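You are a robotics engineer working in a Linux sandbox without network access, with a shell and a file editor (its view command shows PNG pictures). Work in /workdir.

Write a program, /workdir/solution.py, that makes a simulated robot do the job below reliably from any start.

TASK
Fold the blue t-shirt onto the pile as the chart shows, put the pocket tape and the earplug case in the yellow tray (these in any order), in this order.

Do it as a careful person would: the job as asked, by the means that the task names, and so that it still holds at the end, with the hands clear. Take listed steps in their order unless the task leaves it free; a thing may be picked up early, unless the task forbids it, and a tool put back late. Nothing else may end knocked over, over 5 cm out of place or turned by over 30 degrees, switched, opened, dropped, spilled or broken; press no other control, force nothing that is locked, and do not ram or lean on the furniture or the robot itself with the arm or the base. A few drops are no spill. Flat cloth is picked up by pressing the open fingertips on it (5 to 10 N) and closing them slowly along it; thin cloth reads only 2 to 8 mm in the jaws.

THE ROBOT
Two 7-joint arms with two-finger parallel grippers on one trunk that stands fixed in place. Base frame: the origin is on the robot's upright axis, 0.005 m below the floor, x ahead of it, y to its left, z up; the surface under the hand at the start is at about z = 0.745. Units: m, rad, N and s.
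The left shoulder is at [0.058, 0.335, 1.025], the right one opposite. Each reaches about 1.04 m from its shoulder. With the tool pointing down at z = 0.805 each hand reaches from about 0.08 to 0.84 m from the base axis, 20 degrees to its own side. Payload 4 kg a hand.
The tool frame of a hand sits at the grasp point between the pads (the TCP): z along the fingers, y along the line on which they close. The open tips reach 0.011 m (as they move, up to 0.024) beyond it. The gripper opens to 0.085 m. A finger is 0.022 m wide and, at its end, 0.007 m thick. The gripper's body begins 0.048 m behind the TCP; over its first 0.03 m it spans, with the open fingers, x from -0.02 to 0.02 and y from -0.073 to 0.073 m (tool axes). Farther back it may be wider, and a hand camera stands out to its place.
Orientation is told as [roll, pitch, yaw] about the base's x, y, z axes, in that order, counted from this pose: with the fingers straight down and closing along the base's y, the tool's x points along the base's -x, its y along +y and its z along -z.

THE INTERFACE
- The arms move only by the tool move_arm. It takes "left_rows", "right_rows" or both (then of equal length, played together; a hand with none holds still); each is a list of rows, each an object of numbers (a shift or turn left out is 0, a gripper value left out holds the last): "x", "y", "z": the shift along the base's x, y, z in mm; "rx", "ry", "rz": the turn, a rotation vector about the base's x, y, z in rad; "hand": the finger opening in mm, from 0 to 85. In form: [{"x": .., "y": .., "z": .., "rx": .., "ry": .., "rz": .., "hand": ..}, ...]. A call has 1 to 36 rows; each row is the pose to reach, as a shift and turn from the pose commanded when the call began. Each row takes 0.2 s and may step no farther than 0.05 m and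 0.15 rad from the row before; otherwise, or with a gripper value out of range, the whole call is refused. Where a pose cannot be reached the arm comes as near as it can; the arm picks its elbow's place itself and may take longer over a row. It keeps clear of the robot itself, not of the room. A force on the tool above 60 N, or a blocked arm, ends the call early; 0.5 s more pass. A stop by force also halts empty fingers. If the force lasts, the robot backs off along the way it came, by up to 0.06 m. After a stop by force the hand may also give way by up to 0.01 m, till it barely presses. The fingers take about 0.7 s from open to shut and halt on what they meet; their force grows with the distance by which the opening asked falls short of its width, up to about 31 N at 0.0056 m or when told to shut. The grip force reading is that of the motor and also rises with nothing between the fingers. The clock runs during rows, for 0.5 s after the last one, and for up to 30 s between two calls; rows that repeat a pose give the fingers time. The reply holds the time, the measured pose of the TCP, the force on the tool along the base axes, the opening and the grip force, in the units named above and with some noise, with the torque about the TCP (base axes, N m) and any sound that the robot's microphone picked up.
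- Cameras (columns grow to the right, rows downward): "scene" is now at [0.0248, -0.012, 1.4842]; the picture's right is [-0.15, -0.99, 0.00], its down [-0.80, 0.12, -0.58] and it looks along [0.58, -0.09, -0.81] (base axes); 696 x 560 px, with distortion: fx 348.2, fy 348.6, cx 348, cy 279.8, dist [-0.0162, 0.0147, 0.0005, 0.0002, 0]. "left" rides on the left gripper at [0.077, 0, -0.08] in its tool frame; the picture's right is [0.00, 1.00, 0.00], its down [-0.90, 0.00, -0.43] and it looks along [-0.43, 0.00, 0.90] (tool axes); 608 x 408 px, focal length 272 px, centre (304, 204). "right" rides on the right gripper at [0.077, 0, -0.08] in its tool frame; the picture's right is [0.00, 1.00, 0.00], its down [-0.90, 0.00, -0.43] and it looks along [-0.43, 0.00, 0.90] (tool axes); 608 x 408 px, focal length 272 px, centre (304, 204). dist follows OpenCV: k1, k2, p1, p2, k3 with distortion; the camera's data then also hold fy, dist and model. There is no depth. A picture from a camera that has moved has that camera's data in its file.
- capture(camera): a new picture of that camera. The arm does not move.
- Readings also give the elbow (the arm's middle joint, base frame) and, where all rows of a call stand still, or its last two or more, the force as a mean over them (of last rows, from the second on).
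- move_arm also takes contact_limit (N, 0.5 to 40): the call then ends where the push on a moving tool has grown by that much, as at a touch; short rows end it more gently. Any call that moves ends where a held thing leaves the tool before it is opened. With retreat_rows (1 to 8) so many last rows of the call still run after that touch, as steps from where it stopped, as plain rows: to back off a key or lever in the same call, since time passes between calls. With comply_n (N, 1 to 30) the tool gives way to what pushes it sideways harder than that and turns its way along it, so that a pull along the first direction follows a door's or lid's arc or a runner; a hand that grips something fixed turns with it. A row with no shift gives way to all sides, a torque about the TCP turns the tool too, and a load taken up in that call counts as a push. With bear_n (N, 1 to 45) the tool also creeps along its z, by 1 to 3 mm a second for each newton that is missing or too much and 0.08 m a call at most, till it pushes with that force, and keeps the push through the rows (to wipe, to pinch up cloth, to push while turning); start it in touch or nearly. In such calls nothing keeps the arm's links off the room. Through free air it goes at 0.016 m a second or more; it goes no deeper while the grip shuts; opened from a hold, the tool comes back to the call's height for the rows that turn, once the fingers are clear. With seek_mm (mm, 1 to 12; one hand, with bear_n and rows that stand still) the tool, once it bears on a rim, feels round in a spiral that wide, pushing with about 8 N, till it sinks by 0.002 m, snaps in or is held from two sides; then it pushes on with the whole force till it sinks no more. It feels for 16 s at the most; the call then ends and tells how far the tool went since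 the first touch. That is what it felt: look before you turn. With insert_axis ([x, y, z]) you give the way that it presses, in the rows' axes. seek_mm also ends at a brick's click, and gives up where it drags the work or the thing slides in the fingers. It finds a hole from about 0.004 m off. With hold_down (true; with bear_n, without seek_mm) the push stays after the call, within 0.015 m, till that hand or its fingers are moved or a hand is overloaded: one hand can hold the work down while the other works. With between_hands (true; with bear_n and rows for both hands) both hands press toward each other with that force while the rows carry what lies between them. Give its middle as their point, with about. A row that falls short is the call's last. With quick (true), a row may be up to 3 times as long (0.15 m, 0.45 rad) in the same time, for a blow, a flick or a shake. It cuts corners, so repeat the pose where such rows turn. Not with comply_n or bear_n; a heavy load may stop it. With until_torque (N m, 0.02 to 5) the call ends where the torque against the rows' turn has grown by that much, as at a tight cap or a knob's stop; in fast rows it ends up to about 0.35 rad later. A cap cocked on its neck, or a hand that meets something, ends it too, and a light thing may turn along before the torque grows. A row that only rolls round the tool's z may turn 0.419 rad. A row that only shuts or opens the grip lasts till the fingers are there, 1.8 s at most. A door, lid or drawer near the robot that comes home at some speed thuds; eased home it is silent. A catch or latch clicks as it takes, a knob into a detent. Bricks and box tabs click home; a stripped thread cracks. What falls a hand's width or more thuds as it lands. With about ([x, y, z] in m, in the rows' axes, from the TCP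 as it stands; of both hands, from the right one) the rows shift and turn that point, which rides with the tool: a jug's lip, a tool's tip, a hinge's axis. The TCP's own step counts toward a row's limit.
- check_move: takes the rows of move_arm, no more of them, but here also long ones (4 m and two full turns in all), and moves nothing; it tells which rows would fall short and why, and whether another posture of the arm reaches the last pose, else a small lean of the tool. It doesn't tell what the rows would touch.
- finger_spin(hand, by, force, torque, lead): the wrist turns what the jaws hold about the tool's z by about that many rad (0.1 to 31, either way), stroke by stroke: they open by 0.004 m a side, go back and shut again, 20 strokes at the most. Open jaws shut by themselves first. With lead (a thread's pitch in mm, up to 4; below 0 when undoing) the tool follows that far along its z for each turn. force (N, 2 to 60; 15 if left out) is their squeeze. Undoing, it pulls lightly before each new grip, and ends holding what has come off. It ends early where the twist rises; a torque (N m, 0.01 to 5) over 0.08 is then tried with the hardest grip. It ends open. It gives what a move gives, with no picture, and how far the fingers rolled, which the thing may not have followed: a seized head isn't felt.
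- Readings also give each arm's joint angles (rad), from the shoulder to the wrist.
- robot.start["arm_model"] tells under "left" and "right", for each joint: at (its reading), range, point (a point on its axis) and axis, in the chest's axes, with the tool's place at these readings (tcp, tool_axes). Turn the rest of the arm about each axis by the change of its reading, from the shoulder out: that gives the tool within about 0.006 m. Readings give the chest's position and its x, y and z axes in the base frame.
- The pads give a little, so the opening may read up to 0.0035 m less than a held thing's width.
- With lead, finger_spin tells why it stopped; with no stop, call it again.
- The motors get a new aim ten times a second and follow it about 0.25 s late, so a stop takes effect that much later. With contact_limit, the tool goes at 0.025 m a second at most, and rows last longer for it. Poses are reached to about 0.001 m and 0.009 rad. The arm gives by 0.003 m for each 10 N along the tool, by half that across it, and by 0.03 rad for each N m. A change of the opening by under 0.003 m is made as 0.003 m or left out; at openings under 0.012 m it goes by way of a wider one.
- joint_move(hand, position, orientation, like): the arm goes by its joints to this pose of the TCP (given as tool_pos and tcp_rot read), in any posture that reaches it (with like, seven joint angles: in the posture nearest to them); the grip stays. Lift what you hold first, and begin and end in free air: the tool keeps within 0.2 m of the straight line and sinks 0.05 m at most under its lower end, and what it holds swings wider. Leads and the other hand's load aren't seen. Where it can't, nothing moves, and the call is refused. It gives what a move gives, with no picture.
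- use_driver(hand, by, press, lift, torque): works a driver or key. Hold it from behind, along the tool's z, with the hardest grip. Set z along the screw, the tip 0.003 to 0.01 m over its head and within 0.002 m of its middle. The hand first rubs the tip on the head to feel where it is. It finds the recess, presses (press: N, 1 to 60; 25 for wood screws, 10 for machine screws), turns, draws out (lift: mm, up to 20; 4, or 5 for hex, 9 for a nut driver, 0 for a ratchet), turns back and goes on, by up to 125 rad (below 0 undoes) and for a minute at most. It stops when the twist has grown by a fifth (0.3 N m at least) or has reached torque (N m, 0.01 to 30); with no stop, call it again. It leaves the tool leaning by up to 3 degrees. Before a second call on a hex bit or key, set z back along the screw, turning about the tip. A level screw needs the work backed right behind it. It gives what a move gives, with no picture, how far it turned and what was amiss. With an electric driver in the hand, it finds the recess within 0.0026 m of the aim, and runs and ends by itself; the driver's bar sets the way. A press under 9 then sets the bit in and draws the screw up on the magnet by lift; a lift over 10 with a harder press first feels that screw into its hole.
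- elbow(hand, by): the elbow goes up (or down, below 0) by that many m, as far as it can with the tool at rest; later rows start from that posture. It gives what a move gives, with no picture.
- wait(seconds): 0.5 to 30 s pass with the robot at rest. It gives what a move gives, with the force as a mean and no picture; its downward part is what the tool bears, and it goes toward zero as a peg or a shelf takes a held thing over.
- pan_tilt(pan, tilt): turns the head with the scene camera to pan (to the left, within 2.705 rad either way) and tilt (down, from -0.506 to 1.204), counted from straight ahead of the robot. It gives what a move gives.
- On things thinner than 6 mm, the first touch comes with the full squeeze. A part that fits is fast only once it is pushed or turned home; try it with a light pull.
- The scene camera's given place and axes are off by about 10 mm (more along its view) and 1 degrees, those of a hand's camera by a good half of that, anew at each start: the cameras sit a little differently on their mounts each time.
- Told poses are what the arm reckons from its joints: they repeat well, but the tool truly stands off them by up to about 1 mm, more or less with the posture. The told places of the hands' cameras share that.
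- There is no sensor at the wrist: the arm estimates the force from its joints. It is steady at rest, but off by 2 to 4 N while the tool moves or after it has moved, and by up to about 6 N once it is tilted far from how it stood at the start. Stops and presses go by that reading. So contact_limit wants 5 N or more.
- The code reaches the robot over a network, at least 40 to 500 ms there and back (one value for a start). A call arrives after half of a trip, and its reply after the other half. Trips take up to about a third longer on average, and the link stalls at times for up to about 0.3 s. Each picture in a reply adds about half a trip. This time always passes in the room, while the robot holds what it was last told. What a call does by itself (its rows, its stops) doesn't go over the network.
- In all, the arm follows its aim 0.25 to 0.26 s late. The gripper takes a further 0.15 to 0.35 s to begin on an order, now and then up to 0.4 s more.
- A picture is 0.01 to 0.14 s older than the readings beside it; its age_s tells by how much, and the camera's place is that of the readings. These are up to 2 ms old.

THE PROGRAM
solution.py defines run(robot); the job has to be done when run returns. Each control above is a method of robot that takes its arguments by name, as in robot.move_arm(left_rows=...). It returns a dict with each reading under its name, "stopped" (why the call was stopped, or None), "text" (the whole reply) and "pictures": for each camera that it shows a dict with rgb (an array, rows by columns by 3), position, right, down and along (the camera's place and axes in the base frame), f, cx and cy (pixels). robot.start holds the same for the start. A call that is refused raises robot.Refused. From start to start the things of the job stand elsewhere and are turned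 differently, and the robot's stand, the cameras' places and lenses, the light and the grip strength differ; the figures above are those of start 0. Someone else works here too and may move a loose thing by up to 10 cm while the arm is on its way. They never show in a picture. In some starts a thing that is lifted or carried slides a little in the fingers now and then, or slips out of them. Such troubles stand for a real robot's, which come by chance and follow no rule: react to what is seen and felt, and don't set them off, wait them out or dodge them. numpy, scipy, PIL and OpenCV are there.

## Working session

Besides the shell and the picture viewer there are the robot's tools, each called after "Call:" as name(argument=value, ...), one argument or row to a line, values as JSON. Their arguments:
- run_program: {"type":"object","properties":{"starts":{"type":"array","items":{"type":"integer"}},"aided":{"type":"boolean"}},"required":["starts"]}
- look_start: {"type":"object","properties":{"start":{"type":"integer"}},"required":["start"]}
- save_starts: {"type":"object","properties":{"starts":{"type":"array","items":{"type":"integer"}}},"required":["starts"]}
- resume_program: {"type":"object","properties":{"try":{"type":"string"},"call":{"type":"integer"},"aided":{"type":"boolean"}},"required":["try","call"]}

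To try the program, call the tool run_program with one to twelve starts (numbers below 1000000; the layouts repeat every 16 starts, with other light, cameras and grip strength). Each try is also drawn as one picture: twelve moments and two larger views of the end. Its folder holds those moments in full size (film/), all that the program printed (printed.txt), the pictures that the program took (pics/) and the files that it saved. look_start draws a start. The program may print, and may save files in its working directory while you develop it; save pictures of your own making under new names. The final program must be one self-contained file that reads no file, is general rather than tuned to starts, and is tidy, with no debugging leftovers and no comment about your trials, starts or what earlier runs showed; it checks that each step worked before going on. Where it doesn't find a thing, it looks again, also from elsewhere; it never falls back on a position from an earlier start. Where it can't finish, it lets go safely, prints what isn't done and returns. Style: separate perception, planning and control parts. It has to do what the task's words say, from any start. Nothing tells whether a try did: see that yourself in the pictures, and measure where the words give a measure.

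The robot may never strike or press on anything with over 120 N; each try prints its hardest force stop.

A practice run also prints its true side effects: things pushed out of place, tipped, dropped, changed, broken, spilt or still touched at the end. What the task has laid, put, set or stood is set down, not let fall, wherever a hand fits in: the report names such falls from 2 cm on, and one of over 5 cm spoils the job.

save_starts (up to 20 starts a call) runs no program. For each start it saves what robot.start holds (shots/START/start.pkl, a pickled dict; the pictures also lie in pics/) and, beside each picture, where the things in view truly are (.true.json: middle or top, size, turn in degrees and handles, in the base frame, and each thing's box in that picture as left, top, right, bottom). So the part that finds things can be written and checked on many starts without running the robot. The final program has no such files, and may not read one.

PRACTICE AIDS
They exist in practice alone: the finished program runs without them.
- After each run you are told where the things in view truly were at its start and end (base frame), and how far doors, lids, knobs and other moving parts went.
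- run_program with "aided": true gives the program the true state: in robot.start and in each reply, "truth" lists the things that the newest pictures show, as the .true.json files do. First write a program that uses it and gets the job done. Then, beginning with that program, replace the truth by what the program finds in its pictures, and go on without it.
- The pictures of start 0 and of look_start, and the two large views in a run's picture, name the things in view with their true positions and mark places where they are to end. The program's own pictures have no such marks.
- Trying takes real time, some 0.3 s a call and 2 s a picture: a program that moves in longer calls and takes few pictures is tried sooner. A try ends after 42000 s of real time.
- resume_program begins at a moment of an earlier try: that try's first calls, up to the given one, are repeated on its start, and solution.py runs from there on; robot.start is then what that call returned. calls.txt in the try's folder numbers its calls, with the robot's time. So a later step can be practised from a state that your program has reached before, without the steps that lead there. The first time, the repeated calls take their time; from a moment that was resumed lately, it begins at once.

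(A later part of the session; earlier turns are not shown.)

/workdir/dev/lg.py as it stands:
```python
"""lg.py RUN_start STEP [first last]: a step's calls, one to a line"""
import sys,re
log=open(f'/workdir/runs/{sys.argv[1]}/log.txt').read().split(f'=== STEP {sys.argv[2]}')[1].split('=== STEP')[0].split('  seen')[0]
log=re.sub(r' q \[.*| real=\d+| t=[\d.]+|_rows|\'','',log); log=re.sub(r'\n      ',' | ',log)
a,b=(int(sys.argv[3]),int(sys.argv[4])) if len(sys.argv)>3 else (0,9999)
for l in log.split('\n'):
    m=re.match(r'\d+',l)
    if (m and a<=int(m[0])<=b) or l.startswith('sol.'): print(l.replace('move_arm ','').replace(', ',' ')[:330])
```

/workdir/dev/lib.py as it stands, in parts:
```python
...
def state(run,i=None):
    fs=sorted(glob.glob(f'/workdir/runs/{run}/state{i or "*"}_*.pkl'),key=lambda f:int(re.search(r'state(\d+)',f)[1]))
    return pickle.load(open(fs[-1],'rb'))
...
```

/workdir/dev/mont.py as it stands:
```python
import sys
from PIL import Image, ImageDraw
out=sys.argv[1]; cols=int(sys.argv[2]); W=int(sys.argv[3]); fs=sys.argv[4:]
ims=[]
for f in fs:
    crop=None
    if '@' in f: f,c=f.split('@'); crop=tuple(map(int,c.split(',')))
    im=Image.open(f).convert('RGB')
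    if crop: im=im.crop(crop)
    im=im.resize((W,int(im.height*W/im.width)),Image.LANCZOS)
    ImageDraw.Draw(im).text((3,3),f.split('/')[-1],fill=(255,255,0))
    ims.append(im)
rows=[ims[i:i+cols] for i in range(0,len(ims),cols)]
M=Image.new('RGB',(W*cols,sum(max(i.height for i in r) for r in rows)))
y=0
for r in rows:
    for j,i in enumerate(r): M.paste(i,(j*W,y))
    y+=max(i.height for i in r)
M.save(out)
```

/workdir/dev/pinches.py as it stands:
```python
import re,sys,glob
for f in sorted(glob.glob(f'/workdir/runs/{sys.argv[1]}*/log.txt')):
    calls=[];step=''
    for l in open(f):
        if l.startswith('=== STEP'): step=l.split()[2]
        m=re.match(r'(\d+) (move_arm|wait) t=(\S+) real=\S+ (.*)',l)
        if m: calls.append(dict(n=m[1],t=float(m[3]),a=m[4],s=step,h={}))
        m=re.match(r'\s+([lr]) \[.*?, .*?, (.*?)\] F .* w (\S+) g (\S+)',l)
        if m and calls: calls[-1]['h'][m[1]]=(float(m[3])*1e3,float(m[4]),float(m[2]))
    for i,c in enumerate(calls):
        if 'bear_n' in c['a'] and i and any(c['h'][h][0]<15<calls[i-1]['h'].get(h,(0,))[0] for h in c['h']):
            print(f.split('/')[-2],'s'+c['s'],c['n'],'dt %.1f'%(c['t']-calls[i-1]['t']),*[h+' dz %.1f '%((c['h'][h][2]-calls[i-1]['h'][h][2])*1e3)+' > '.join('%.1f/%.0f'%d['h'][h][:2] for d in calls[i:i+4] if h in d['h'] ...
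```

```bash
cd /workdir && python3 dev/lg.py 027_start56 0 | head -60; cat runs/027_start56/printed.txt | head -60; cat dev/stack.py dev/drag.py dev/lib.py
```

```text
1 joint_move {hand: left} | l [0.3904 0.5298 1.0693] F [2.5 -0.1 0.9] w 0.0851 g 0.0
2 joint_move {hand: right} | r [0.3899 -0.5304 1.0689] F [1.0 1.8 1.0] w 0.0851 g 0.0
3 capture scene
4 {right: 5} | r [0.281 -0.4072 1.0512] F [-0.8 1.1 1.1] w 0.0851 g 0.1
5 capture right
6 {right: 6} | r [0.3112 -0.3963 0.8735] F [0.3 -1.0 3.8] w 0.0 g 25.6
7 {right: 3} | r [0.3108 -0.3976 0.809] F [0.1 0.3 1.7] w 0.0 g 25.5
8 {right: 22 contact_limit: 6} stopped in row 14 (right hand): the force on the tool changed by as much as was asked; the commanded pose now lies on the rows line as far along as the tool got | r [0.3104 -0.3976 0.7647] F [-1.2 -0.5 2.7] w 0.0 g 25.5
9 {left: 16 right: 16} | l [0.3541 -0.048 1.1021] F [1.4 -0.7 1.2] w 0.0851 g 0.1 | r [0.3087 -0.5076 1.1012] F [0.3 0.8 -0.3] w 0.0851 g 0.1
10 joint_move {hand: left} | l [0.3541 -0.0483 1.1019] F [1.2 -0.2 1.5] w 0.0851 g 0.0
11 capture left
12 capture right
13 {left: 8 right: 8} | l [0.6622 -0.05 1.0702] F [1.7 1.8 -0.4] w 0.0851 g 0.1 | r [0.6166 -0.5077 1.0701] F [-0.7 0.0 1.3] w 0.0851 g 0.1
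14 capture left
15 capture right
16 {right: 10} | r [0.3624 -0.806 1.1368] F [-0.3 0.8 0.9] w 0.0851 g 0.2
17 capture right
18 {right: 8} | r [0.4466 -0.8189 0.8738] F [-0.8 0.8 2.4] w 0.0 g 26.0
19 {right: 2} | r [0.4473 -0.8175 0.8544] F [2.0 1.5 0.7] w 0.0 g 25.7
20 {right: 22 contact_limit: 6} stopped in row 9 (right hand): the force on the tool changed by as much as was asked; the commanded pose now lies on the rows line as far along as the tool got | r [0.4471 -0.8191 0.8295] F [0.4 0.8 -1.3] w 0.0 g 25.6
21 {right: 7} | r [0.4173 -0.8169 1.1369] F [-1.6 -0.9 -0.5] w 0.0847 g 0.0
22 capture right
23 {right: 8} | r [0.3888 -0.53 1.0683] F [0.0 -0.5 2.4] w 0.0847 g 0.1
24 {left: 9} | l [0.3452 0.0488 0.9471] F [1.6 -0.4 0.4] w 0.0851 g 0.1
25 capture left
26 {left: 7} | l [0.3639 0.3024 0.9463] F [2.2 0.5 0.5] w 0.0851 g 0.1
27 capture left
28 {left: 5} | l [0.454 0.1643 0.9472] F [0.9 0.1 0.3] w 0.0851 g 0.0
29 capture left
FAILED in draw_pile_near Unfinished('a move fell short (out of reach)')
real 2512
"""stack.py RUNPREFIX...: the shirt on the pile with the bare pile's outline (red), true corners (yellow), height map"""
exec(open('/workdir/dev/lib.py').read())
import ast
def sq(p,r=0.002): return np.array(p[:2])+np.array([[r,r],[r,-r],[-r,-r],[-r,r]])
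ims=[]
for d in sorted(sum((glob.glob(f'/workdir/runs/{a}*') for a in sys.argv[1:]),[])):
    run=d.split('/')[-1]
    if not glob.glob(d+'/state7_*'): continue
    j=state(run,7); s=j.scene; pile=state(run,6).scene.pile
    log=open(d+'/log.txt').read().split('=== STEP 6')[1].split('=== STEP 7')[0]
    L=[(pile.outline,(255,0,0))]
    m=re.search(r'true blue t-shirt (.*)',log)
    if m:
        t=ast.literal_eval(m[1]); L+=[(sq(p),(255,255,0)) for p in t['corners']+[t['neck']]]+[(sq(p),(0,255,0)) for p in t['own_corners']]
        loc=lambda p:np.round((np.array(p)[...,:2]-pile.middle())@np.column_stack([pile.up,pile.right])*1e3).astype(int).tolist()
        print(run,'pile %.3f %.3f stack %.3f %.3f'%(pile.length,pile.width,s.pile.length,s.pile.width),'corners',loc(t['corners']),'hem',loc(t['own_corners'][:2]),'neck',loc(t['neck']),'top',round((t['top_z']-s.pile_top)*1e3),'true pile',[loc(ast.literal_eval(x)['centre']) for x in re.findall(r'true folded t-shirtTrue (.*)',log)])
    f=sorted(glob.glob(d+f'/v*_s6_right.jpg'))[-1]; v=view(run,int(f.split('/v')[-1][:3]),j); v.rgb=np.clip((v.rgb-15)*1.8,0,255)
    sc=scans(run,j)
    ims+=[topview(v,s.pile_top+0.012,pile.middle(),0.22,0.0012,L)]+[x[1] for x in sc[:1]]
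save([cv2.resize(i,(260,260),interpolation=cv2.INTER_AREA) for i in ims] if len(ims)>12 else ims,6 if len(ims)>12 else 4)
exec(open('/workdir/dev/lib.py').read())
import ast
for d in sorted(glob.glob(f'/workdir/runs/{sys.argv[1]}*')):
    run=d.split('/')[-1]
    if not glob.glob(d+'/state6_*'): continue
    j=state(run,6); pile=j.scene.pile; top=j.scene.pile_top
    full=open(d+'/log.txt').read(); log=full.split('=== STEP 6')[1].split('=== STEP 7')[0]
    t=ast.literal_eval(re.search(r'true blue t-shirt (.*)',log)[1])
    loc=lambda p:np.round((np.array(p)[...,:2]-pile.middle())@np.column_stack([pile.up,pile.right])*1e3).astype(int)
    m=re.search(r'LAND s6 (\[\[.*\]\]) (.*)',log)
    v=re.search('VARIANT.*',full)
    if m:
        c=ast.literal_eval(m[1]); print(run,v and v[0],'bundle %.3f %.3f'%(j.scene.shirt.length,j.scene.shirt.width),'sleeves at land',loc(c[2:]).tolist(),'shift',(loc(t['own_corners'][2:])-loc(c[2:])).tolist(),'pile h %.1f'%((top-j.scene.ground)*1e3), 'top',round((t['top_z']-top)*1e3))
import sys,glob,types,pickle,json,os,re
from PIL import Image
_m=types.ModuleType('sol'); sys.modules['sol']=_m
exec(''.join(open(f).read() for f in sorted(glob.glob('/workdir/src/*.py'))),_m.__dict__)
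exec('class Job: pass',_m.__dict__)
globals().update({k:v for k,v in _m.__dict__.items() if not k.startswith('__')})
np.set_printoptions(precision=3,suppress=True,linewidth=170)
def state(run,i=None):
    fs=sorted(glob.glob(f'/workdir/runs/{run}/state{i or "*"}_*.pkl'),key=lambda f:int(re.search(r'state(\d+)',f)[1]))
    return pickle.load(open(fs[-1],'rb'))
def view(run,n,job):
    f=glob.glob(f'/workdir/runs/{run}/v{n:03d}_*.jpg')[0]; p=pickle.load(open(f'/workdir/runs/{run}/v{n:03d}.pkl','rb'))
    p['rgb']=np.array(Image.open(f)); return View(p,job.arms.mount.get(f[:-4].split('_')[-1]))
def topview(v,z,mid,r,cell=0.001,lines=()):
    s=np.arange(r,-r,-cell); g=at_height(np.stack(np.meshgrid(s,s,indexing='ij'),-1)+mid,z)
    im=v.colours(g)[0].astype(np.uint8).copy()
    for pts,col in lines: cv2.polylines(im,[np.round(((mid+r-pts)/cell)[:,::-1]).astype(np.int32)],True,col,1)
    return im
def save(ims,cols,f='/tmp/a.png'):
    while len(ims)%cols: ims.append(ims[0]*0)
    Image.fromarray(np.vstack([np.hstack(ims[i:i+cols]) for i in range(0,len(ims),cols)])).save(f)
def sweep(views,mid,z0,r=0.22,cell=0.0012,lo=-0.01,hi=0.065,dz=0.0015,win=15):
    s=np.arange(r,-r,-cell); xy=np.stack(np.meshgrid(s,s,indexing='ij'),-1)+mid
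    zs=np.arange(lo,hi,dz); costs=[]
    for z in zs:
        g=at_height(xy,z0+z); L=[];W=[]
        for v in views:
            c,seen=v.colours(g); l=np.log(c.sum(-1)+20); L.append(np.clip(l-cv2.GaussianBlur(l,(0,0),4),-0.06,0.06)); W.append(seen.astype(np.float32))
        L=np.array(L);W=np.array(W); n=W.sum(0); m=(L*W).sum(0)/np.maximum(n,1)
        costs.append(cv2.GaussianBlur((((L-m)**2)*W).sum(0)+1e-5,(0,0),win/2.5)/cv2.GaussianBlur((L*L*W).sum(0)*np.maximum(n-1,0)/np.maximum(n,1)+1e-5,(0,0),win/2.5))
    H=zs[np.argmin(costs,0)]
    rgb=views[0].colours(np.dstack([xy,z0+H]))[0]
    return H,rgb,np.min(costs,0)
def heat(H,rgb,txt=''):
    im=cv2.applyColorMap(np.clip(H/0.05*255,0,255).astype(np.uint8),cv2.COLORMAP_TURBO)[...,::-1].copy()
    blue=is_blue(*np.moveaxis(rgb,-1,0)); im[~blue]=0
    inner=ndimage.binary_erosion(ndimage.binary_fill_holes(blue),iterations=6)
    cv2.putText(im,txt+' med %.0f p99 %.0f'%(np.median(H[inner])*1e3,np.percentile(H[inner],99)*1e3),(3,15),0,0.5,(255,255,255))
    return im
def scans(run,job):
    out=[]
    for m in re.finditer(r'SCAN (\d+) \[\s*(\S+)\s+(\S+?)\s*\] (\S+)',open(f'/workdir/runs/{run}/log.txt').read()):
        vs=[view(run,int(f.split('/v')[-1][:3]),job) for f in sorted(glob.glob(f'/workdir/runs/{run}/v*_h{m[1]}_*.jpg'))]
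        mid=vec(float(m[2]),float(m[3])); H,rgb,c=sweep(vs,mid,float(m[4])); out.append((topview(vs[0],float(m[4])+0.02,mid,0.22,0.0012),heat(H,rgb,run[4:]+' '+m[1])))
    return out
```

```bash
cd /workdir && python3 dev/stack.py 027; python3 dev/drag.py 027; python3 dev/pinches.py 027 | grep s6; grep -H VARIANT runs/027_*/printed.txt
```

```text
027_start48 pile 0.350 0.270 stack 0.360 0.275 corners [[161, -113], [-176, -139], [-181, 135], [153, 118]] hem [[111, -38], [82, 77]] neck [148, 3] top 33 true pile [[4, -2]]
027_start49 pile 0.352 0.271 stack 0.362 0.268 corners [[-181, -131], [-168, 132], [165, 106], [154, -122]] hem [[119, -19], [92, 92]] neck [162, -7] top 35 true pile [[4, 1]]
027_start50 pile 0.349 0.269 stack 0.362 0.282 corners [[156, -132], [-178, -133], [-173, 142], [154, 115]] hem [[115, -50], [80, 93]] neck [168, -9] top 33 true pile [[4, -1]]
027_start51 pile 0.353 0.271 stack 0.365 0.288 corners [[146, -122], [-176, -142], [-183, 142], [150, 125]] hem [[107, -48], [62, 120]] neck [150, 10] top 33 true pile [[0, 2]]
027_start52 pile 0.350 0.268 stack 0.358 0.276 corners [[144, -122], [-185, -125], [-180, 150], [150, 124]] hem [[108, -25], [70, 108]] neck [152, 3] top 35 true pile [[1, 1]]
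027_start53 pile 0.353 0.271 stack 0.356 0.282 corners [[153, -119], [-172, -141], [-181, 132], [150, 119]] hem [[115, -46], [89, 89]] neck [146, -8] top 36 true pile [[0, -5]]
027_start54 pile 0.354 0.271 stack 0.369 0.279 corners [[151, -128], [-186, -141], [-187, 135], [153, 114]] hem [[108, -42], [77, 65]] neck [158, -3] top 35 true pile [[1, -5]]
027_start58 pile 0.350 0.269 stack 0.362 0.273 corners [[-171, -139], [-174, 136], [168, 119], [165, -119]] hem [[121, -30], [117, 38]] neck [162, 0] top 34 true pile [[3, -1]]
027_start59 pile 0.351 0.270 stack 0.359 0.273 corners [[-177, -139], [-188, 123], [147, 121], [160, -111]] hem [[113, -30], [73, 97]] neck [152, -4] top 38 true pile [[5, -1]]
027_start60 pile 0.348 0.269 stack 0.366 0.272 corners [[153, -122], [-175, -141], [-180, 116], [169, 97]] hem [[119, -30], [103, 57]] neck [159, -26] top 40 true pile [[7, 1]]
027_start61 pile 0.350 0.270 stack 0.362 0.279 corners [[-170, -142], [-182, 135], [151, 119], [165, -110]] hem [[116, -39], [67, 114]] neck [149, 10] top 33 true pile [[2, -2]]
027_start48 VARIANT 3.2 bundle 0.378 0.276 sleeves at land [[13, -72], [-5, 59]] shift [[-1, 1], [-1, -1]] pile h 37.2 top 33
027_start49 VARIANT 3.2 bundle 0.367 0.269 sleeves at land [[8, -74], [16, 83]] shift [[1, -1], [0, -2]] pile h 38.7 top 35
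027_start50 VARIANT 3.2 bundle 0.381 0.281 sleeves at land [[10, -78], [17, 67]] shift [[7, 0], [2, -1]] pile h 37.4 top 33
027_start51 VARIANT 2.5 bundle 0.373 0.287 sleeves at land [[-6, -56], [13, 68]] shift [[-1, 0], [0, 0]] pile h 38.3 top 33
027_start52 VARIANT 2.5 bundle 0.372 0.278 sleeves at land [[-8, -53], [5, 74]] shift [[-2, -1], [1, 1]] pile h 38.2 top 35
027_start53 VARIANT 2.5 bundle 0.379 0.288 sleeves at land [[-12, -61], [20, 67]] shift [[1, 0], [0, -1]] pile h 38.5 top 36
027_start54 VARIANT 2.5 bundle 0.386 0.277 sleeves at land [[6, -72], [5, 60]] shift [[-1, 1], [-1, 0]] pile h 37.7 top 35
027_start58 VARIANT 3.2 bundle 0.377 0.277 sleeves at land [[27, -73], [28, 83]] shift [[1, -1], [2, 0]] pile h 37.3 top 34
027_start59 VARIANT 3.2 bundle 0.378 0.273 sleeves at land [[1, -65], [7, 79]] shift [[0, -1], [0, -1]] pile h 36.8 top 38
027_start60 VARIANT 3.2 bundle 0.379 0.270 sleeves at land [[103, -440], [-71, -449]] shift [[-74, 354], [92, 525]] pile h 37.4 top 40
027_start61 VARIANT 3.2 bundle 0.374 0.279 sleeves at land [[-9, -60], [29, 78]] shift [[0, 1], [0, 0]] pile h 39.0 top 33
027_start48 s6 176 dt 4.6 l dz 3.9 8.8/39 > 8.0/36 > 8.0/36 > 7.5/35 | r dz 5.6 8.5/39 > 7.5/36 > 7.3/35 > 7.3/34 |
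027_start49 s6 172 dt 5.8 l dz 3.1 8.8/44 > 8.3/44 > 8.3/43 > 7.5/42 | r dz 4.2 10.4/43 > 9.9/44 > 9.6/42 > 9.1/39 |
027_start50 s6 179 dt 5.0 l dz 3.0 9.7/23 > 9.2/22 > 9.2/22 > 9.2/21 | r dz 2.7 10.5/21 > 9.7/19 > 9.7/19 > 9.2/18 |
027_start51 s6 167 dt 4.4 l dz 5.7 10.9/20 > 9.2/19 > 9.2/19 > 8.9/18 | r dz 4.6 8.3/20 > 7.6/19 > 7.6/18 > 7.3/17 |
027_start52 s6 172 dt 4.7 l dz 5.8 10.4/19 > 9.7/18 > 9.7/17 > 8.6/16 | r dz 7.2 11.9/18 > 10.4/15 > 10.1/15 > 10.1/14 |
027_start53 s6 170 dt 6.1 l dz 6.5 8.8/38 > 8.0/35 > 8.0/35 > 7.6/34 | r dz 6.6 8.0/34 > 7.2/31 > 6.8/30 > 6.4/28 |
027_start54 s6 174 dt 5.5 l dz 6.1 10.3/23 > 8.4/17 > 7.9/17 > 7.7/16 | r dz 5.3 10.1/22 > 9.1/20 > 8.9/20 > 8.9/19 |
027_start58 s6 192 dt 5.3 l dz 3.8 9.1/34 > 8.4/31 > 7.9/30 > 7.9/30 | r dz 1.9 9.6/34 > 8.9/32 > 8.9/31 > 8.9/30 |
027_start59 s6 174 dt 5.8 l dz 2.9 9.3/29 > 8.4/29 > 8.4/27 > 8.4/28 | r dz 4.0 8.1/27 > 7.2/24 > 7.2/23 > 6.9/23 |
027_start60 s6 180 dt 8.9 l dz 2.5 8.6/12 > 7.0/20 > 6.6/20 > 6.6/20 | r dz 4.3 10.5/25 > 9.4/22 |
027_start60 s6 197 dt 5.0 l dz 2.7 10.9/26 > 10.5/24 > 10.1/24 > 9.7/24 |
027_start61 s6 174 dt 6.8 l dz 2.3 10.8/22 > 9.2/18 > 8.8/18 > 8.5/17 | r dz 2.0 8.8/23 > 7.5/20 > 7.5/20 > 7.2/19 |
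```

View /tmp/a.png

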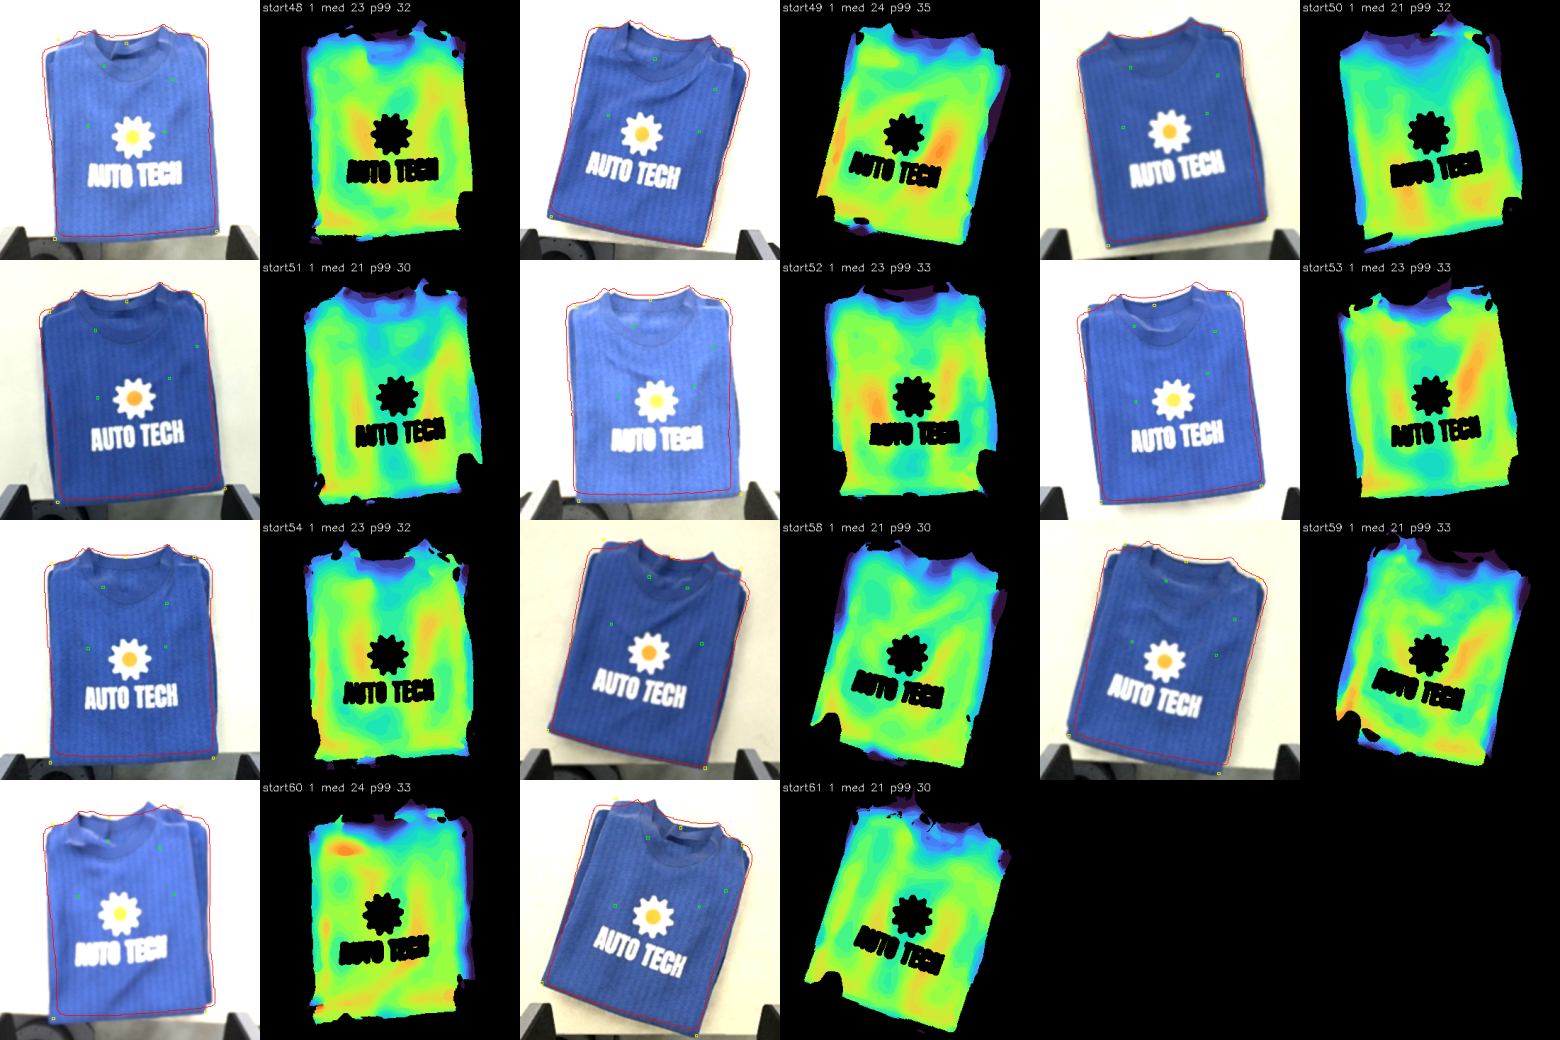

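```bash
cd /workdir && for r in 024 025 026; do python3 dev/pinches.py $r | grep s6; done; python3 dev/lg.py 027_start60 6 | cut -c1-250 | head -50; ls runs/027_start60 | grep -E 's6|f6'
```

```text
024_start50 s6 174 dt 3.9 l dz 13.8 11.1/24 > 10.5/22 > 10.0/20 > 9.2/19 | r dz 12.6 9.2/22 > 8.4/20 > 8.4/19 > 8.1/18 |
024_start51 s6 168 dt 3.9 l dz 12.3 11.2/20 > 9.6/17 > 9.2/16 > 8.9/15 | r dz 14.6 11.9/20 > 10.9/17 > 10.6/17 > 9.6/15 |
024_start52 s6 167 dt 4.0 l dz 13.7 10.8/18 > 9.7/17 > 9.7/16 > 9.4/16 | r dz 13.4 10.4/19 > 9.4/16 > 8.6/16 > 8.6/16 |
024_start53 s6 169 dt 4.5 l dz 13.0 8.8/42 > 8.4/40 > 8.0/40 > 8.0/39 | r dz 13.8 10.0/40 > 9.2/36 > 8.8/34 > 8.4/34 |
024_start54 s6 167 dt 4.0 l dz 12.7 10.8/24 > 9.6/20 > 9.1/20 > 9.1/19 | r dz 14.1 10.3/21 > 9.6/19 > 9.1/18 > 8.9/18 |
024_start56 s6 166 dt 3.8 l dz 13.7 9.2/32 > 8.8/30 > 8.8/30 > 8.4/28 | r dz 16.4 9.2/31 > 8.8/29 > 8.8/29 > 8.4/27 |
024_start57 s6 167 dt 4.5 l dz 13.4 9.6/36 > 9.2/34 > 8.8/33 > 8.8/32 | r dz 14.9 8.8/37 > 8.0/34 > 8.0/34 > 7.6/33 |
024_start59 s6 168 dt 8.6 l dz 15.4 9.6/28 > 8.7/25 | r dz 13.1 8.1/12 > 6.0/29 > 5.7/29 > 5.1/29 |
024_start59 s6 182 dt 4.0 r dz 11.9 7.5/19 > 6.9/17 > 6.3/16 > 6.3/15 |
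024_start60 s6 166 dt 4.3 l dz 13.2 9.4/27 > 9.0/25 > 8.6/25 > 8.2/24 | r dz 13.9 10.1/27 > 9.0/24 > 9.0/24 > 8.6/23 |
024_start62 s6 168 dt 4.1 l dz 12.9 12.1/19 > 10.9/16 > 10.5/16 > 10.1/15 | r dz 15.0 9.7/20 > 9.0/20 > 9.0/19 > 8.6/18 |
024_start63 s6 169 dt 4.5 l dz 14.8 10.1/30 > 9.2/27 > 8.8/26 > 8.4/24 | r dz 15.0 8.8/34 > 8.4/35 > 8.0/33 > 7.6/32 |
025_start48 s6 170 dt 3.6 l dz 13.8 8.5/34 > 8.5/33 > 8.0/32 > 8.0/32 | r dz 14.9 8.8/39 > 8.5/36 > 8.0/35 > 7.5/34 |
025_start49 s6 170 dt 4.7 l dz 14.8 8.8/44 > 8.1/44 > 8.1/44 > 8.1/43 | r dz 16.6 8.1/44 > 8.1/42 > 7.5/41 > 7.5/40 |
025_start51 s6 169 dt 3.9 l dz 11.9 11.2/19 > 9.9/17 > 9.9/16 > 9.6/16 | r dz 13.6 10.9/19 > 9.2/15 > 8.9/15 > 8.3/14 |
025_start52 s6 170 dt 3.9 l dz 13.7 9.7/21 > 8.6/19 > 8.6/19 > 8.3/18 | r dz 14.8 10.1/21 > 9.4/18 > 8.6/18 > 8.3/17 |
025_start53 s6 168 dt 4.1 l dz 13.4 8.8/37 > 8.4/34 > 8.4/34 > 8.0/33 | r dz 14.4 9.6/35 > 8.8/32 > 8.8/31 > 8.0/30 |
025_start55 s6 173 dt 4.1 l dz 13.3 9.9/30 > 9.6/28 > 9.1/26 > 8.8/26 | r dz 15.0 9.6/30 > 8.8/28 > 8.3/27 > 8.1/24 |
025_start56 s6 185 dt 4.2 l dz 13.0 9.7/29 > 9.2/28 > 9.2/28 > 8.8/26 | r dz 14.8 8.4/31 > 7.9/30 > 7.7/29 > 7.3/28 |
025_start58 s6 167 dt 4.2 l dz 16.0 9.6/33 > 8.9/30 > 7.9/28 > 7.7/26 | r dz 14.7 9.1/34 > 8.4/32 > 8.4/31 > 7.9/30 |
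025_start59 s6 168 dt 3.9 l dz 14.4 10.8/29 > 9.9/26 > 9.6/25 > 9.3/24 | r dz 15.1 9.3/26 > 8.4/23 > 8.1/22 > 7.5/21 |
025_start60 s6 166 dt 4.1 l dz 13.8 9.0/28 > 7.4/25 > 7.4/25 > 7.4/25 | r dz 12.8 10.1/26 > 9.4/24 > 9.4/23 > 9.0/22 |
025_start61 s6 181 dt 4.3 l dz 13.3 10.8/23 > 9.6/20 > 9.6/20 > 9.2/20 | r dz 14.1 9.6/24 > 8.5/22 > 8.1/21 > 7.5/20 |
025_start62 s6 165 dt 4.4 l dz 12.3 12.1/19 > 10.5/16 > 10.1/16 > 9.7/15 | r dz 14.9 10.5/19 > 9.4/17 > 9.4/17 > 8.6/15 |
026_start49 s6 168 dt 9.8 l dz 7.6 8.3/20 > 8.1/17 | r dz 3.8 6.5/23 > 5.2/44 > 5.2/44 |
026_start49 s6 181 dt 9.7 r dz 6.2 7.3/24 > 6.8/22 > 6.8/21 > 6.0/19 |
026_start50 s6 184 dt 5.4 l dz 5.9 8.4/23 > 8.1/22 | r dz 4.8 7.3/22 > 6.7/20 > 6.7/20 |
026_start50 s6 196 dt 5.1 r dz 7.6 11.6/23 > 10.0/19 > 9.7/18 > 9.2/17 |
026_start51 s6 165 dt 3.6 l dz 13.2 9.9/21 > 9.2/19 | r dz 11.0 6.9/18 > 6.3/16 > 5.9/16 |
026_start51 s6 177 dt 3.4 r dz 13.1 8.3/21 > 7.6/19 > 7.3/18 > 6.9/18 |
026_start52 s6 169 dt 4.0 l dz 13.3 10.4/20 > 9.4/18 | r dz 11.2 6.5/16 > 6.1/16 > 6.1/16 |
026_start52 s6 181 dt 3.5 r dz 14.0 10.4/20 > 9.4/19 > 9.4/18 > 8.6/17 |
026_start53 s6 171 dt 9.8 l dz 6.8 7.6/16 > 7.2/13 > 6.0/42 > 6.0/42 | r dz 7.8 6.8/33 > 6.4/30 > 6.4/30 |
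026_start53 s6 185 dt 6.2 l dz 8.4 7.6/32 > 7.2/30 > 6.8/28 > 6.0/25 | r dz 6.6 8.8/42 > 8.4/41 > 8.0/40 > 8.0/40 |
026_start54 s6 173 dt 9.6 l dz 7.4 10.1/24 > 8.4/19 | r dz 6.2 8.4/6 > 6.0/18 > 5.5/17 > 5.5/17 |
026_start54 s6 187 dt 5.5 r dz 8.0 8.4/20 > 7.7/18 > 7.2/17 > 7.2/17 |
026_start55 s6 174 dt 4.8 l dz 6.4 8.3/31 > 8.3/31 > 8.1/31 > 7.5/30 | r dz 6.9 9.6/30 > 8.3/28 > 8.1/26 > 7.5/25 |
026_start56 s6 168 dt 5.3 l dz 7.5 8.4/32 > 7.3/29 > 7.3/29 > 6.8/28 | r dz 9.1 9.2/30 > 8.4/28 > 8.4/28 > 8.4/28 |
026_start57 s6 184 dt 4.2 l dz 12.6 8.8/23 > 8.0/21 > 8.0/21 > 7.6/20 | r dz 13.9 8.8/39 > 8.4/37 > 8.0/37 > 7.6/35 |
026_start60 s6 188 dt 3.5 l dz 14.8 7.0/24 > 6.2/22 > 6.2/22 | r dz 12.5 9.4/26 > 9.0/24 |
026_start60 s6 200 dt 3.5 l dz 12.8 8.6/25 > 8.2/24 > 8.2/24 > 7.4/23 |
026_start62 s6 167 dt 4.9 l dz 8.7 9.0/21 > 7.0/18 > 6.6/17 > 6.2/17 | r dz 8.1 9.4/20 > 7.4/17 > 7.4/16 > 7.0/16 |
026_start63 s6 169 dt 9.6 l dz 4.1 7.6/18 > 7.1/16 > 6.7/16 > 6.7/15 | r dz 9.9 8.8/35 > 7.6/32 > 7.1/31 > 7.1/30 |
170 {left: 15 right: 15} | l [0.6332 0.1704 0.874] F [-1.3 0.4 0.1] w 0.085 g 0.1 | r [0.4328 0.1565 0.8726] F [-2.1 0.3 0.6] w 0.0846 g 0.0
171 {left: 2 right: 2} | l [0.6325 0.1705 0.8373] F [-1.4 0.4 0.8] w 0.085 g 0.1 | r [0.4335 0.1558 0.8383] F [-0.6 -0.6 0.2] w 0.0846 g 0.1
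172 capture left
173 capture right
174 {left: 4 right: 4} | l [0.6406 0.1721 0.7787] F [-0.7 1.4 -0.5] w 0.085 g 0.0 | r [0.4377 0.153 0.778] F [-1.5 -0.5 0.8] w 0.0846 g 0.2
175 {left: 3 right: 3 bear_n: 7} | l [0.6415 0.1713 0.7742] F [-2.6 3.7 6.8] w 0.0854 g 0.7 | r [0.4374 0.1529 0.7743] F [-3.6 1.2 4.6] w 0.0854 g 1.7
176 {left: 3 right: 3 bear_n: 7} | l [0.6415 0.1717 0.7738] F [-1.9 3.4 6.5] w 0.0862 g 0.8 | r [0.4376 0.1538 0.7738] F [-2.6 3.2 5.6] w 0.0862 g 1.8
177 {left: 3 right: 3 bear_n: 7} | l [0.6429 0.1458 0.7756] F [-2.8 2.1 4.4] w 0.085 g 0.4 | r [0.4386 0.1278 0.7755] F [-0.7 2.1 5.8] w 0.085 g 1.2
178 capture left
179 capture right
180 {left: 17 right: 17 bear_n: 7} | l [0.6438 0.1115 0.7781] F [-1.2 2.0 7.4] w 0.0086 g 11.6 | r [0.4413 0.0937 0.7798] F [0.8 -2.5 8.7] w 0.0105 g 25.2
181 {left: 2} | l [0.6435 0.1113 0.7784] F [-1.7 0.4 7.7] w 0.007 g 20.5
182 {left: 2 right: 2} | l [0.6419 0.1119 0.7878] F [-2.1 -0.2 0.3] w 0.0066 g 19.7 | r [0.4397 0.0942 0.7901] F [-1.2 -0.3 -0.8] w 0.0094 g 22.3
183 capture left
184 capture right
185 {left: 1} | l [0.6443 0.1114 0.7947] F [-2.3 -0.6 -0.9] w 0.0066 g 19.8
186 capture left
187 capture right
188 {left: 14} | l [0.6405 0.2202 0.8371] F [-0.2 -0.5 -1.0] w 0.0281 g 0.1
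189 {left: 3} | l [0.634 0.1703 0.8386] F [-0.6 0.8 -0.5] w 0.0846 g 0.0
190 capture left
191 {left: 4} | l [0.6317 0.1472 0.7774] F [-1.0 1.7 0.3] w 0.0846 g 0.0
192 {left: 3 bear_n: 7} | l [0.6326 0.1468 0.7739] F [-3.0 3.6 6.1] w 0.0854 g 1.8
193 {left: 3 bear_n: 7} | l [0.6323 0.1467 0.7739] F [-2.5 2.9 5.9] w 0.0854 g 1.9
194 {left: 3 bear_n: 7} | l [0.6335 0.1207 0.7752] F [-0.7 2.1 3.8] w 0.085 g 1.5
195 capture left
196 capture right
197 {left: 17 bear_n: 7} | l [0.6348 0.0857 0.7779] F [-2.2 -0.4 6.4] w 0.0109 g 26.0
198 {left: 2} | l [0.6335 0.0869 0.7883] F [-1.7 1.0 -0.5] w 0.0105 g 24.1
199 capture left
200 capture right
201 {left: 5 right: 5} | l [0.6368 0.0274 0.8786] F [-0.7 0.1 0.2] w 0.0101 g 24.2 | r [0.443 0.032 0.8871] F [-1.8 -1.6 0.8] w 0.009 g 21.8
202 {left: 36 right: 36} | l [0.5384 -0.2896 0.9162] F [-1.6 -1.7 0.1] w 0.0097 g 23.7 | r [0.567 -0.487 0.9226] F [-0.9 -1.5 -1.0] w 0.009 g 20.6
203 {left: 5 right: 5} | l [0.5936 -0.2855 0.8328] F [-2.8 -0.9 1.9] w 0.0097 g 23.2 | r [0.6251 -0.4831 0.8338] F [-2.3 0.8 2.9] w 0.009 g 20.8
204 capture left
205 capture right
206 {right: 12 left: 12} | l [0.7048 -0.2615 0.8809] F [-2.3 0.3 0.0] w 0.0277 g 0.0 | r [0.7417 -0.49 0.8778] F [-1.3 -0.6 0.3] w 0.0277 g 0.1
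207 {left: 24} | l [0.3903 0.529 1.0692] F [-0.4 -0.7 -1.0] w 0.0846 g 0.0
208 {right: 14} | r [0.5827 -0.3959 0.8741] F [-2.6 -2.6 1.1] w 0.085 g 0.1
209 {right: 2} | r [0.5832 -0.3941 0.8514] F [-0.3 -1.2 1.0] w 0.085 g 0.0
210 {right: 36} | r [0.546 -0.4486 0.8205] F [-0.6 -1.5 0.6] w 0.085 g 0.1
211 {right: 36} | r [0.4777 -0.3405 0.8518] F [-0.4 -1.0 0.8] w 0.085 g 0.1
212 {right: 36} | r [0.398 -0.4769 0.8511] F [-0.9 -2.1 0.6] w 0.085 g 0.0
213 {right: 8} | r [0.4531 -0.3984 1.1458] F [-1.5 -1.8 1.1] w 0.085 g 0.1
214 capture right
215 {right: 4} | r [0.4727 -0.3933 1.0222] F [-0.3 0.5 1.7] w 0.085 g 0.0
216 capture right
217 {right: 3} | r [0.5424 -0.3742 1.0221] F [-1.4 0.0 0.7] w 0.085 g 0.1
218 capture right
219 {right: 4} | r [0.4641 -0.318 1.0223] F [-0.1 -1.1 0.0] w 0.085 g 0.0
v172_s6_left.jpg
v173_s6_right.jpg
v178_f6run_left.jpg
v179_f6run_right.jpg
v183_f6scoop_left.jpg
v184_f6scoop_right.jpg
v186_f6land_left.jpg
v187_f6land_right.jpg
v190_s6_left.jpg
v195_f6run_left.jpg
v196_f6run_right.jpg
v199_f6scoop_left.jpg
v200_f6scoop_right.jpg
v204_f6land_left.jpg
v205_f6land_right.jpg
v214_s6_right.jpg
```

```bash
cd /workdir && grep -h "contact_limit" runs/02[2-7]*/log.txt | wc -l; python3 - <<'E'
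import glob,re
exec(open('/workdir/dev/lib.py').read())
for d in sorted(glob.glob('/workdir/runs/02[2-7]*')):
    run=d.split('/')[-1]
    try:
        j=state(run,1); print(run,'%.4f %.1f'%(j.scene.ground,(j.scene.pile_top-j.scene.ground)*1e3),end=' | ')
    except Exception as e: print(run,e)
E
```

```text
735
022_start48 0.7452 38.3 | 022_start49 0.7430 38.5 | 022_start52 0.7393 38.3 | 022_start53 0.7387 38.0 | 022_start54 0.7419 38.3 | 022_start56 0.7410 38.2 | 022_start57 0.7303 36.8 | 022_start58 0.7399 37.6 | 022_start59 0.7425 36.8 | 022_start61 0.7385 37.6 | 022_start62 0.7493 38.1 | 022_start63 0.7315 37.6 | 023_start49 0.7429 39.0 | 023_start50 0.7475 38.6 | 023_start51 0.7454 37.4 | 023_start52 0.7392 38.8 | 023_start53 0.7387 38.9 | 023_start54 0.7421 38.2 | 023_start55 0.7475 38.2 | 023_start56 0.7407 39.0 | 023_start58 0.7398 39.0 | 023_start60 0.7488 38.6 | 023_start61 0.7383 38.6 | 023_start62 0.7495 38.4 | 024_start48 0.7450 37.3 | 024_start50 0.7474 38.7 | 024_start51 0.7455 37.5 | 024_start52 0.7392 38.9 | 024_start53 0.7386 38.0 | 024_start54 0.7420 38.2 | 024_start56 0.7407 38.4 | 024_start57 0.7303 38.6 | 024_start59 0.7424 38.3 | 024_start60 0.7489 38.6 | 024_start62 0.7493 38.3 | 024_start63 0.7316 37.8 | 025_start48 0.7449 38.7 | 025_start49 0.7429 36.8 | 025_start51 0.7454 38.1 | 025_start52 0.7392 38.4 | 025_start53 0.7386 38.6 | 025_start55 0.7475 37.5 | 025_start56 0.7409 38.4 | 025_start58 0.7399 38.5 | 025_start59 0.7424 38.1 | 025_start60 0.7489 36.9 | 025_start61 0.7383 36.9 | 025_start62 0.7497 37.9 | 026_start49 0.7429 36.8 | 026_start50 0.7474 37.6 | 026_start51 0.7453 37.9 | 026_start52 0.7392 39.0 | 026_start53 0.7385 38.9 | 026_start54 0.7421 38.0 | 026_start55 0.7477 37.0 | 026_start56 0.7407 37.4 | 026_start57 0.7304 38.3 | 026_start60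 0.7489 38.0 | 026_start62 0.7493 37.2 | 026_start63 0.7313 38.3 | 027_start48 0.7451 37.2 | 027_start49 0.7431 38.7 | 027_start50 0.7474 37.4 | 027_start51 0.7453 38.3 | 027_start52 0.7392 38.2 | 027_start53 0.7386 38.5 | 027_start54 0.7419 37.7 | 027_start56 0.7407 64.8 | 027_start58 0.7398 37.3 | 027_start59 0.7427 36.8 | 027_start60 0.7488 37.4 | 027_start61 0.7383 39.0 | 
```

```bash
cd /workdir && d=runs/027_start60; python3 dev/mont.py /tmp/b.png 3 560 $d/v172_s6_left.jpg $d/v178_f6run_left.jpg $d/v183_f6scoop_left.jpg $d/v190_s6_left.jpg $d/v195_f6run_left.jpg $d/v199_f6scoop_left.jpg runs/027_start53/v*_f6run_left.jpg runs/027_start53/v*_f6scoop_left.jpg runs/027_start53/v*_f6scoop_right.jpg
```

```text
(no output)
```

View /tmp/b.png

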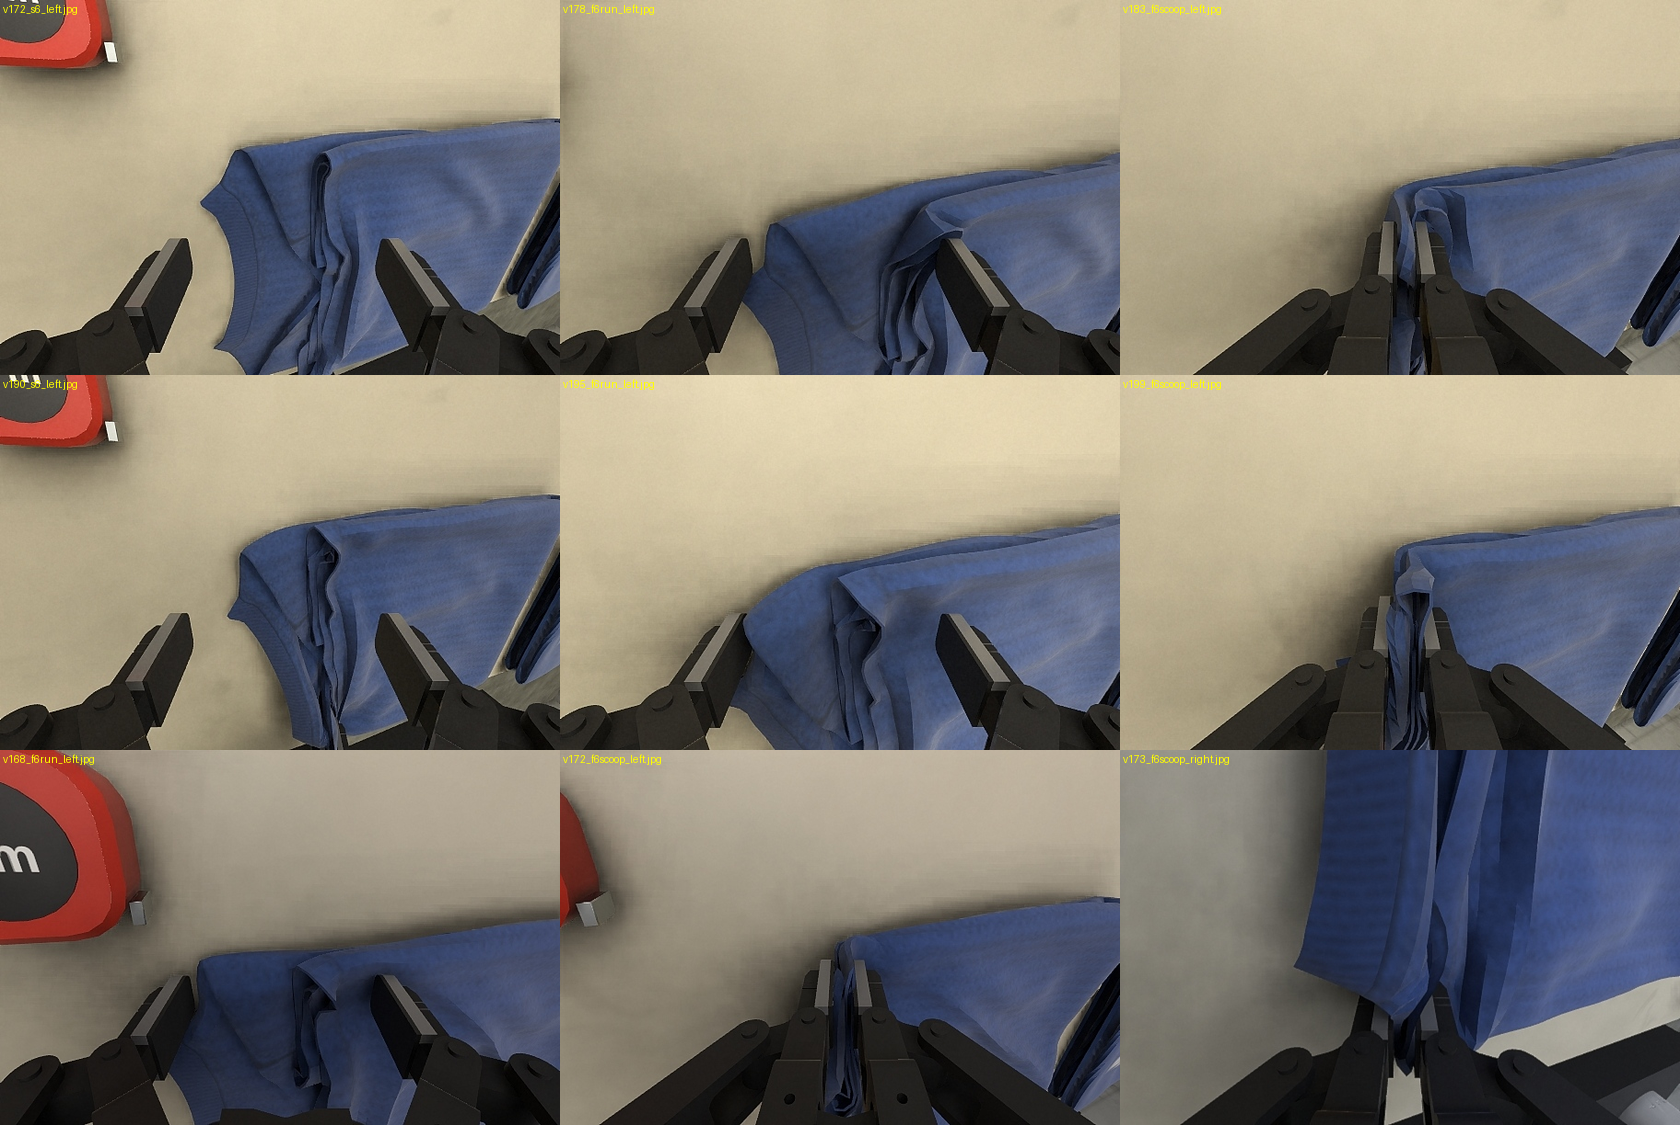

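```bash
cd /workdir && fs=""; for s in 51 52 53 54 48 49 50 58 59 60 61; do for h in left right; do fs="$fs $(ls runs/027_start$s/v*_f6run_$h.jpg | head -1)@130,150,480,408"; done; done; python3 dev/mont.py /tmp/b.png 6 300 $fs
```

```text
(no output)
```

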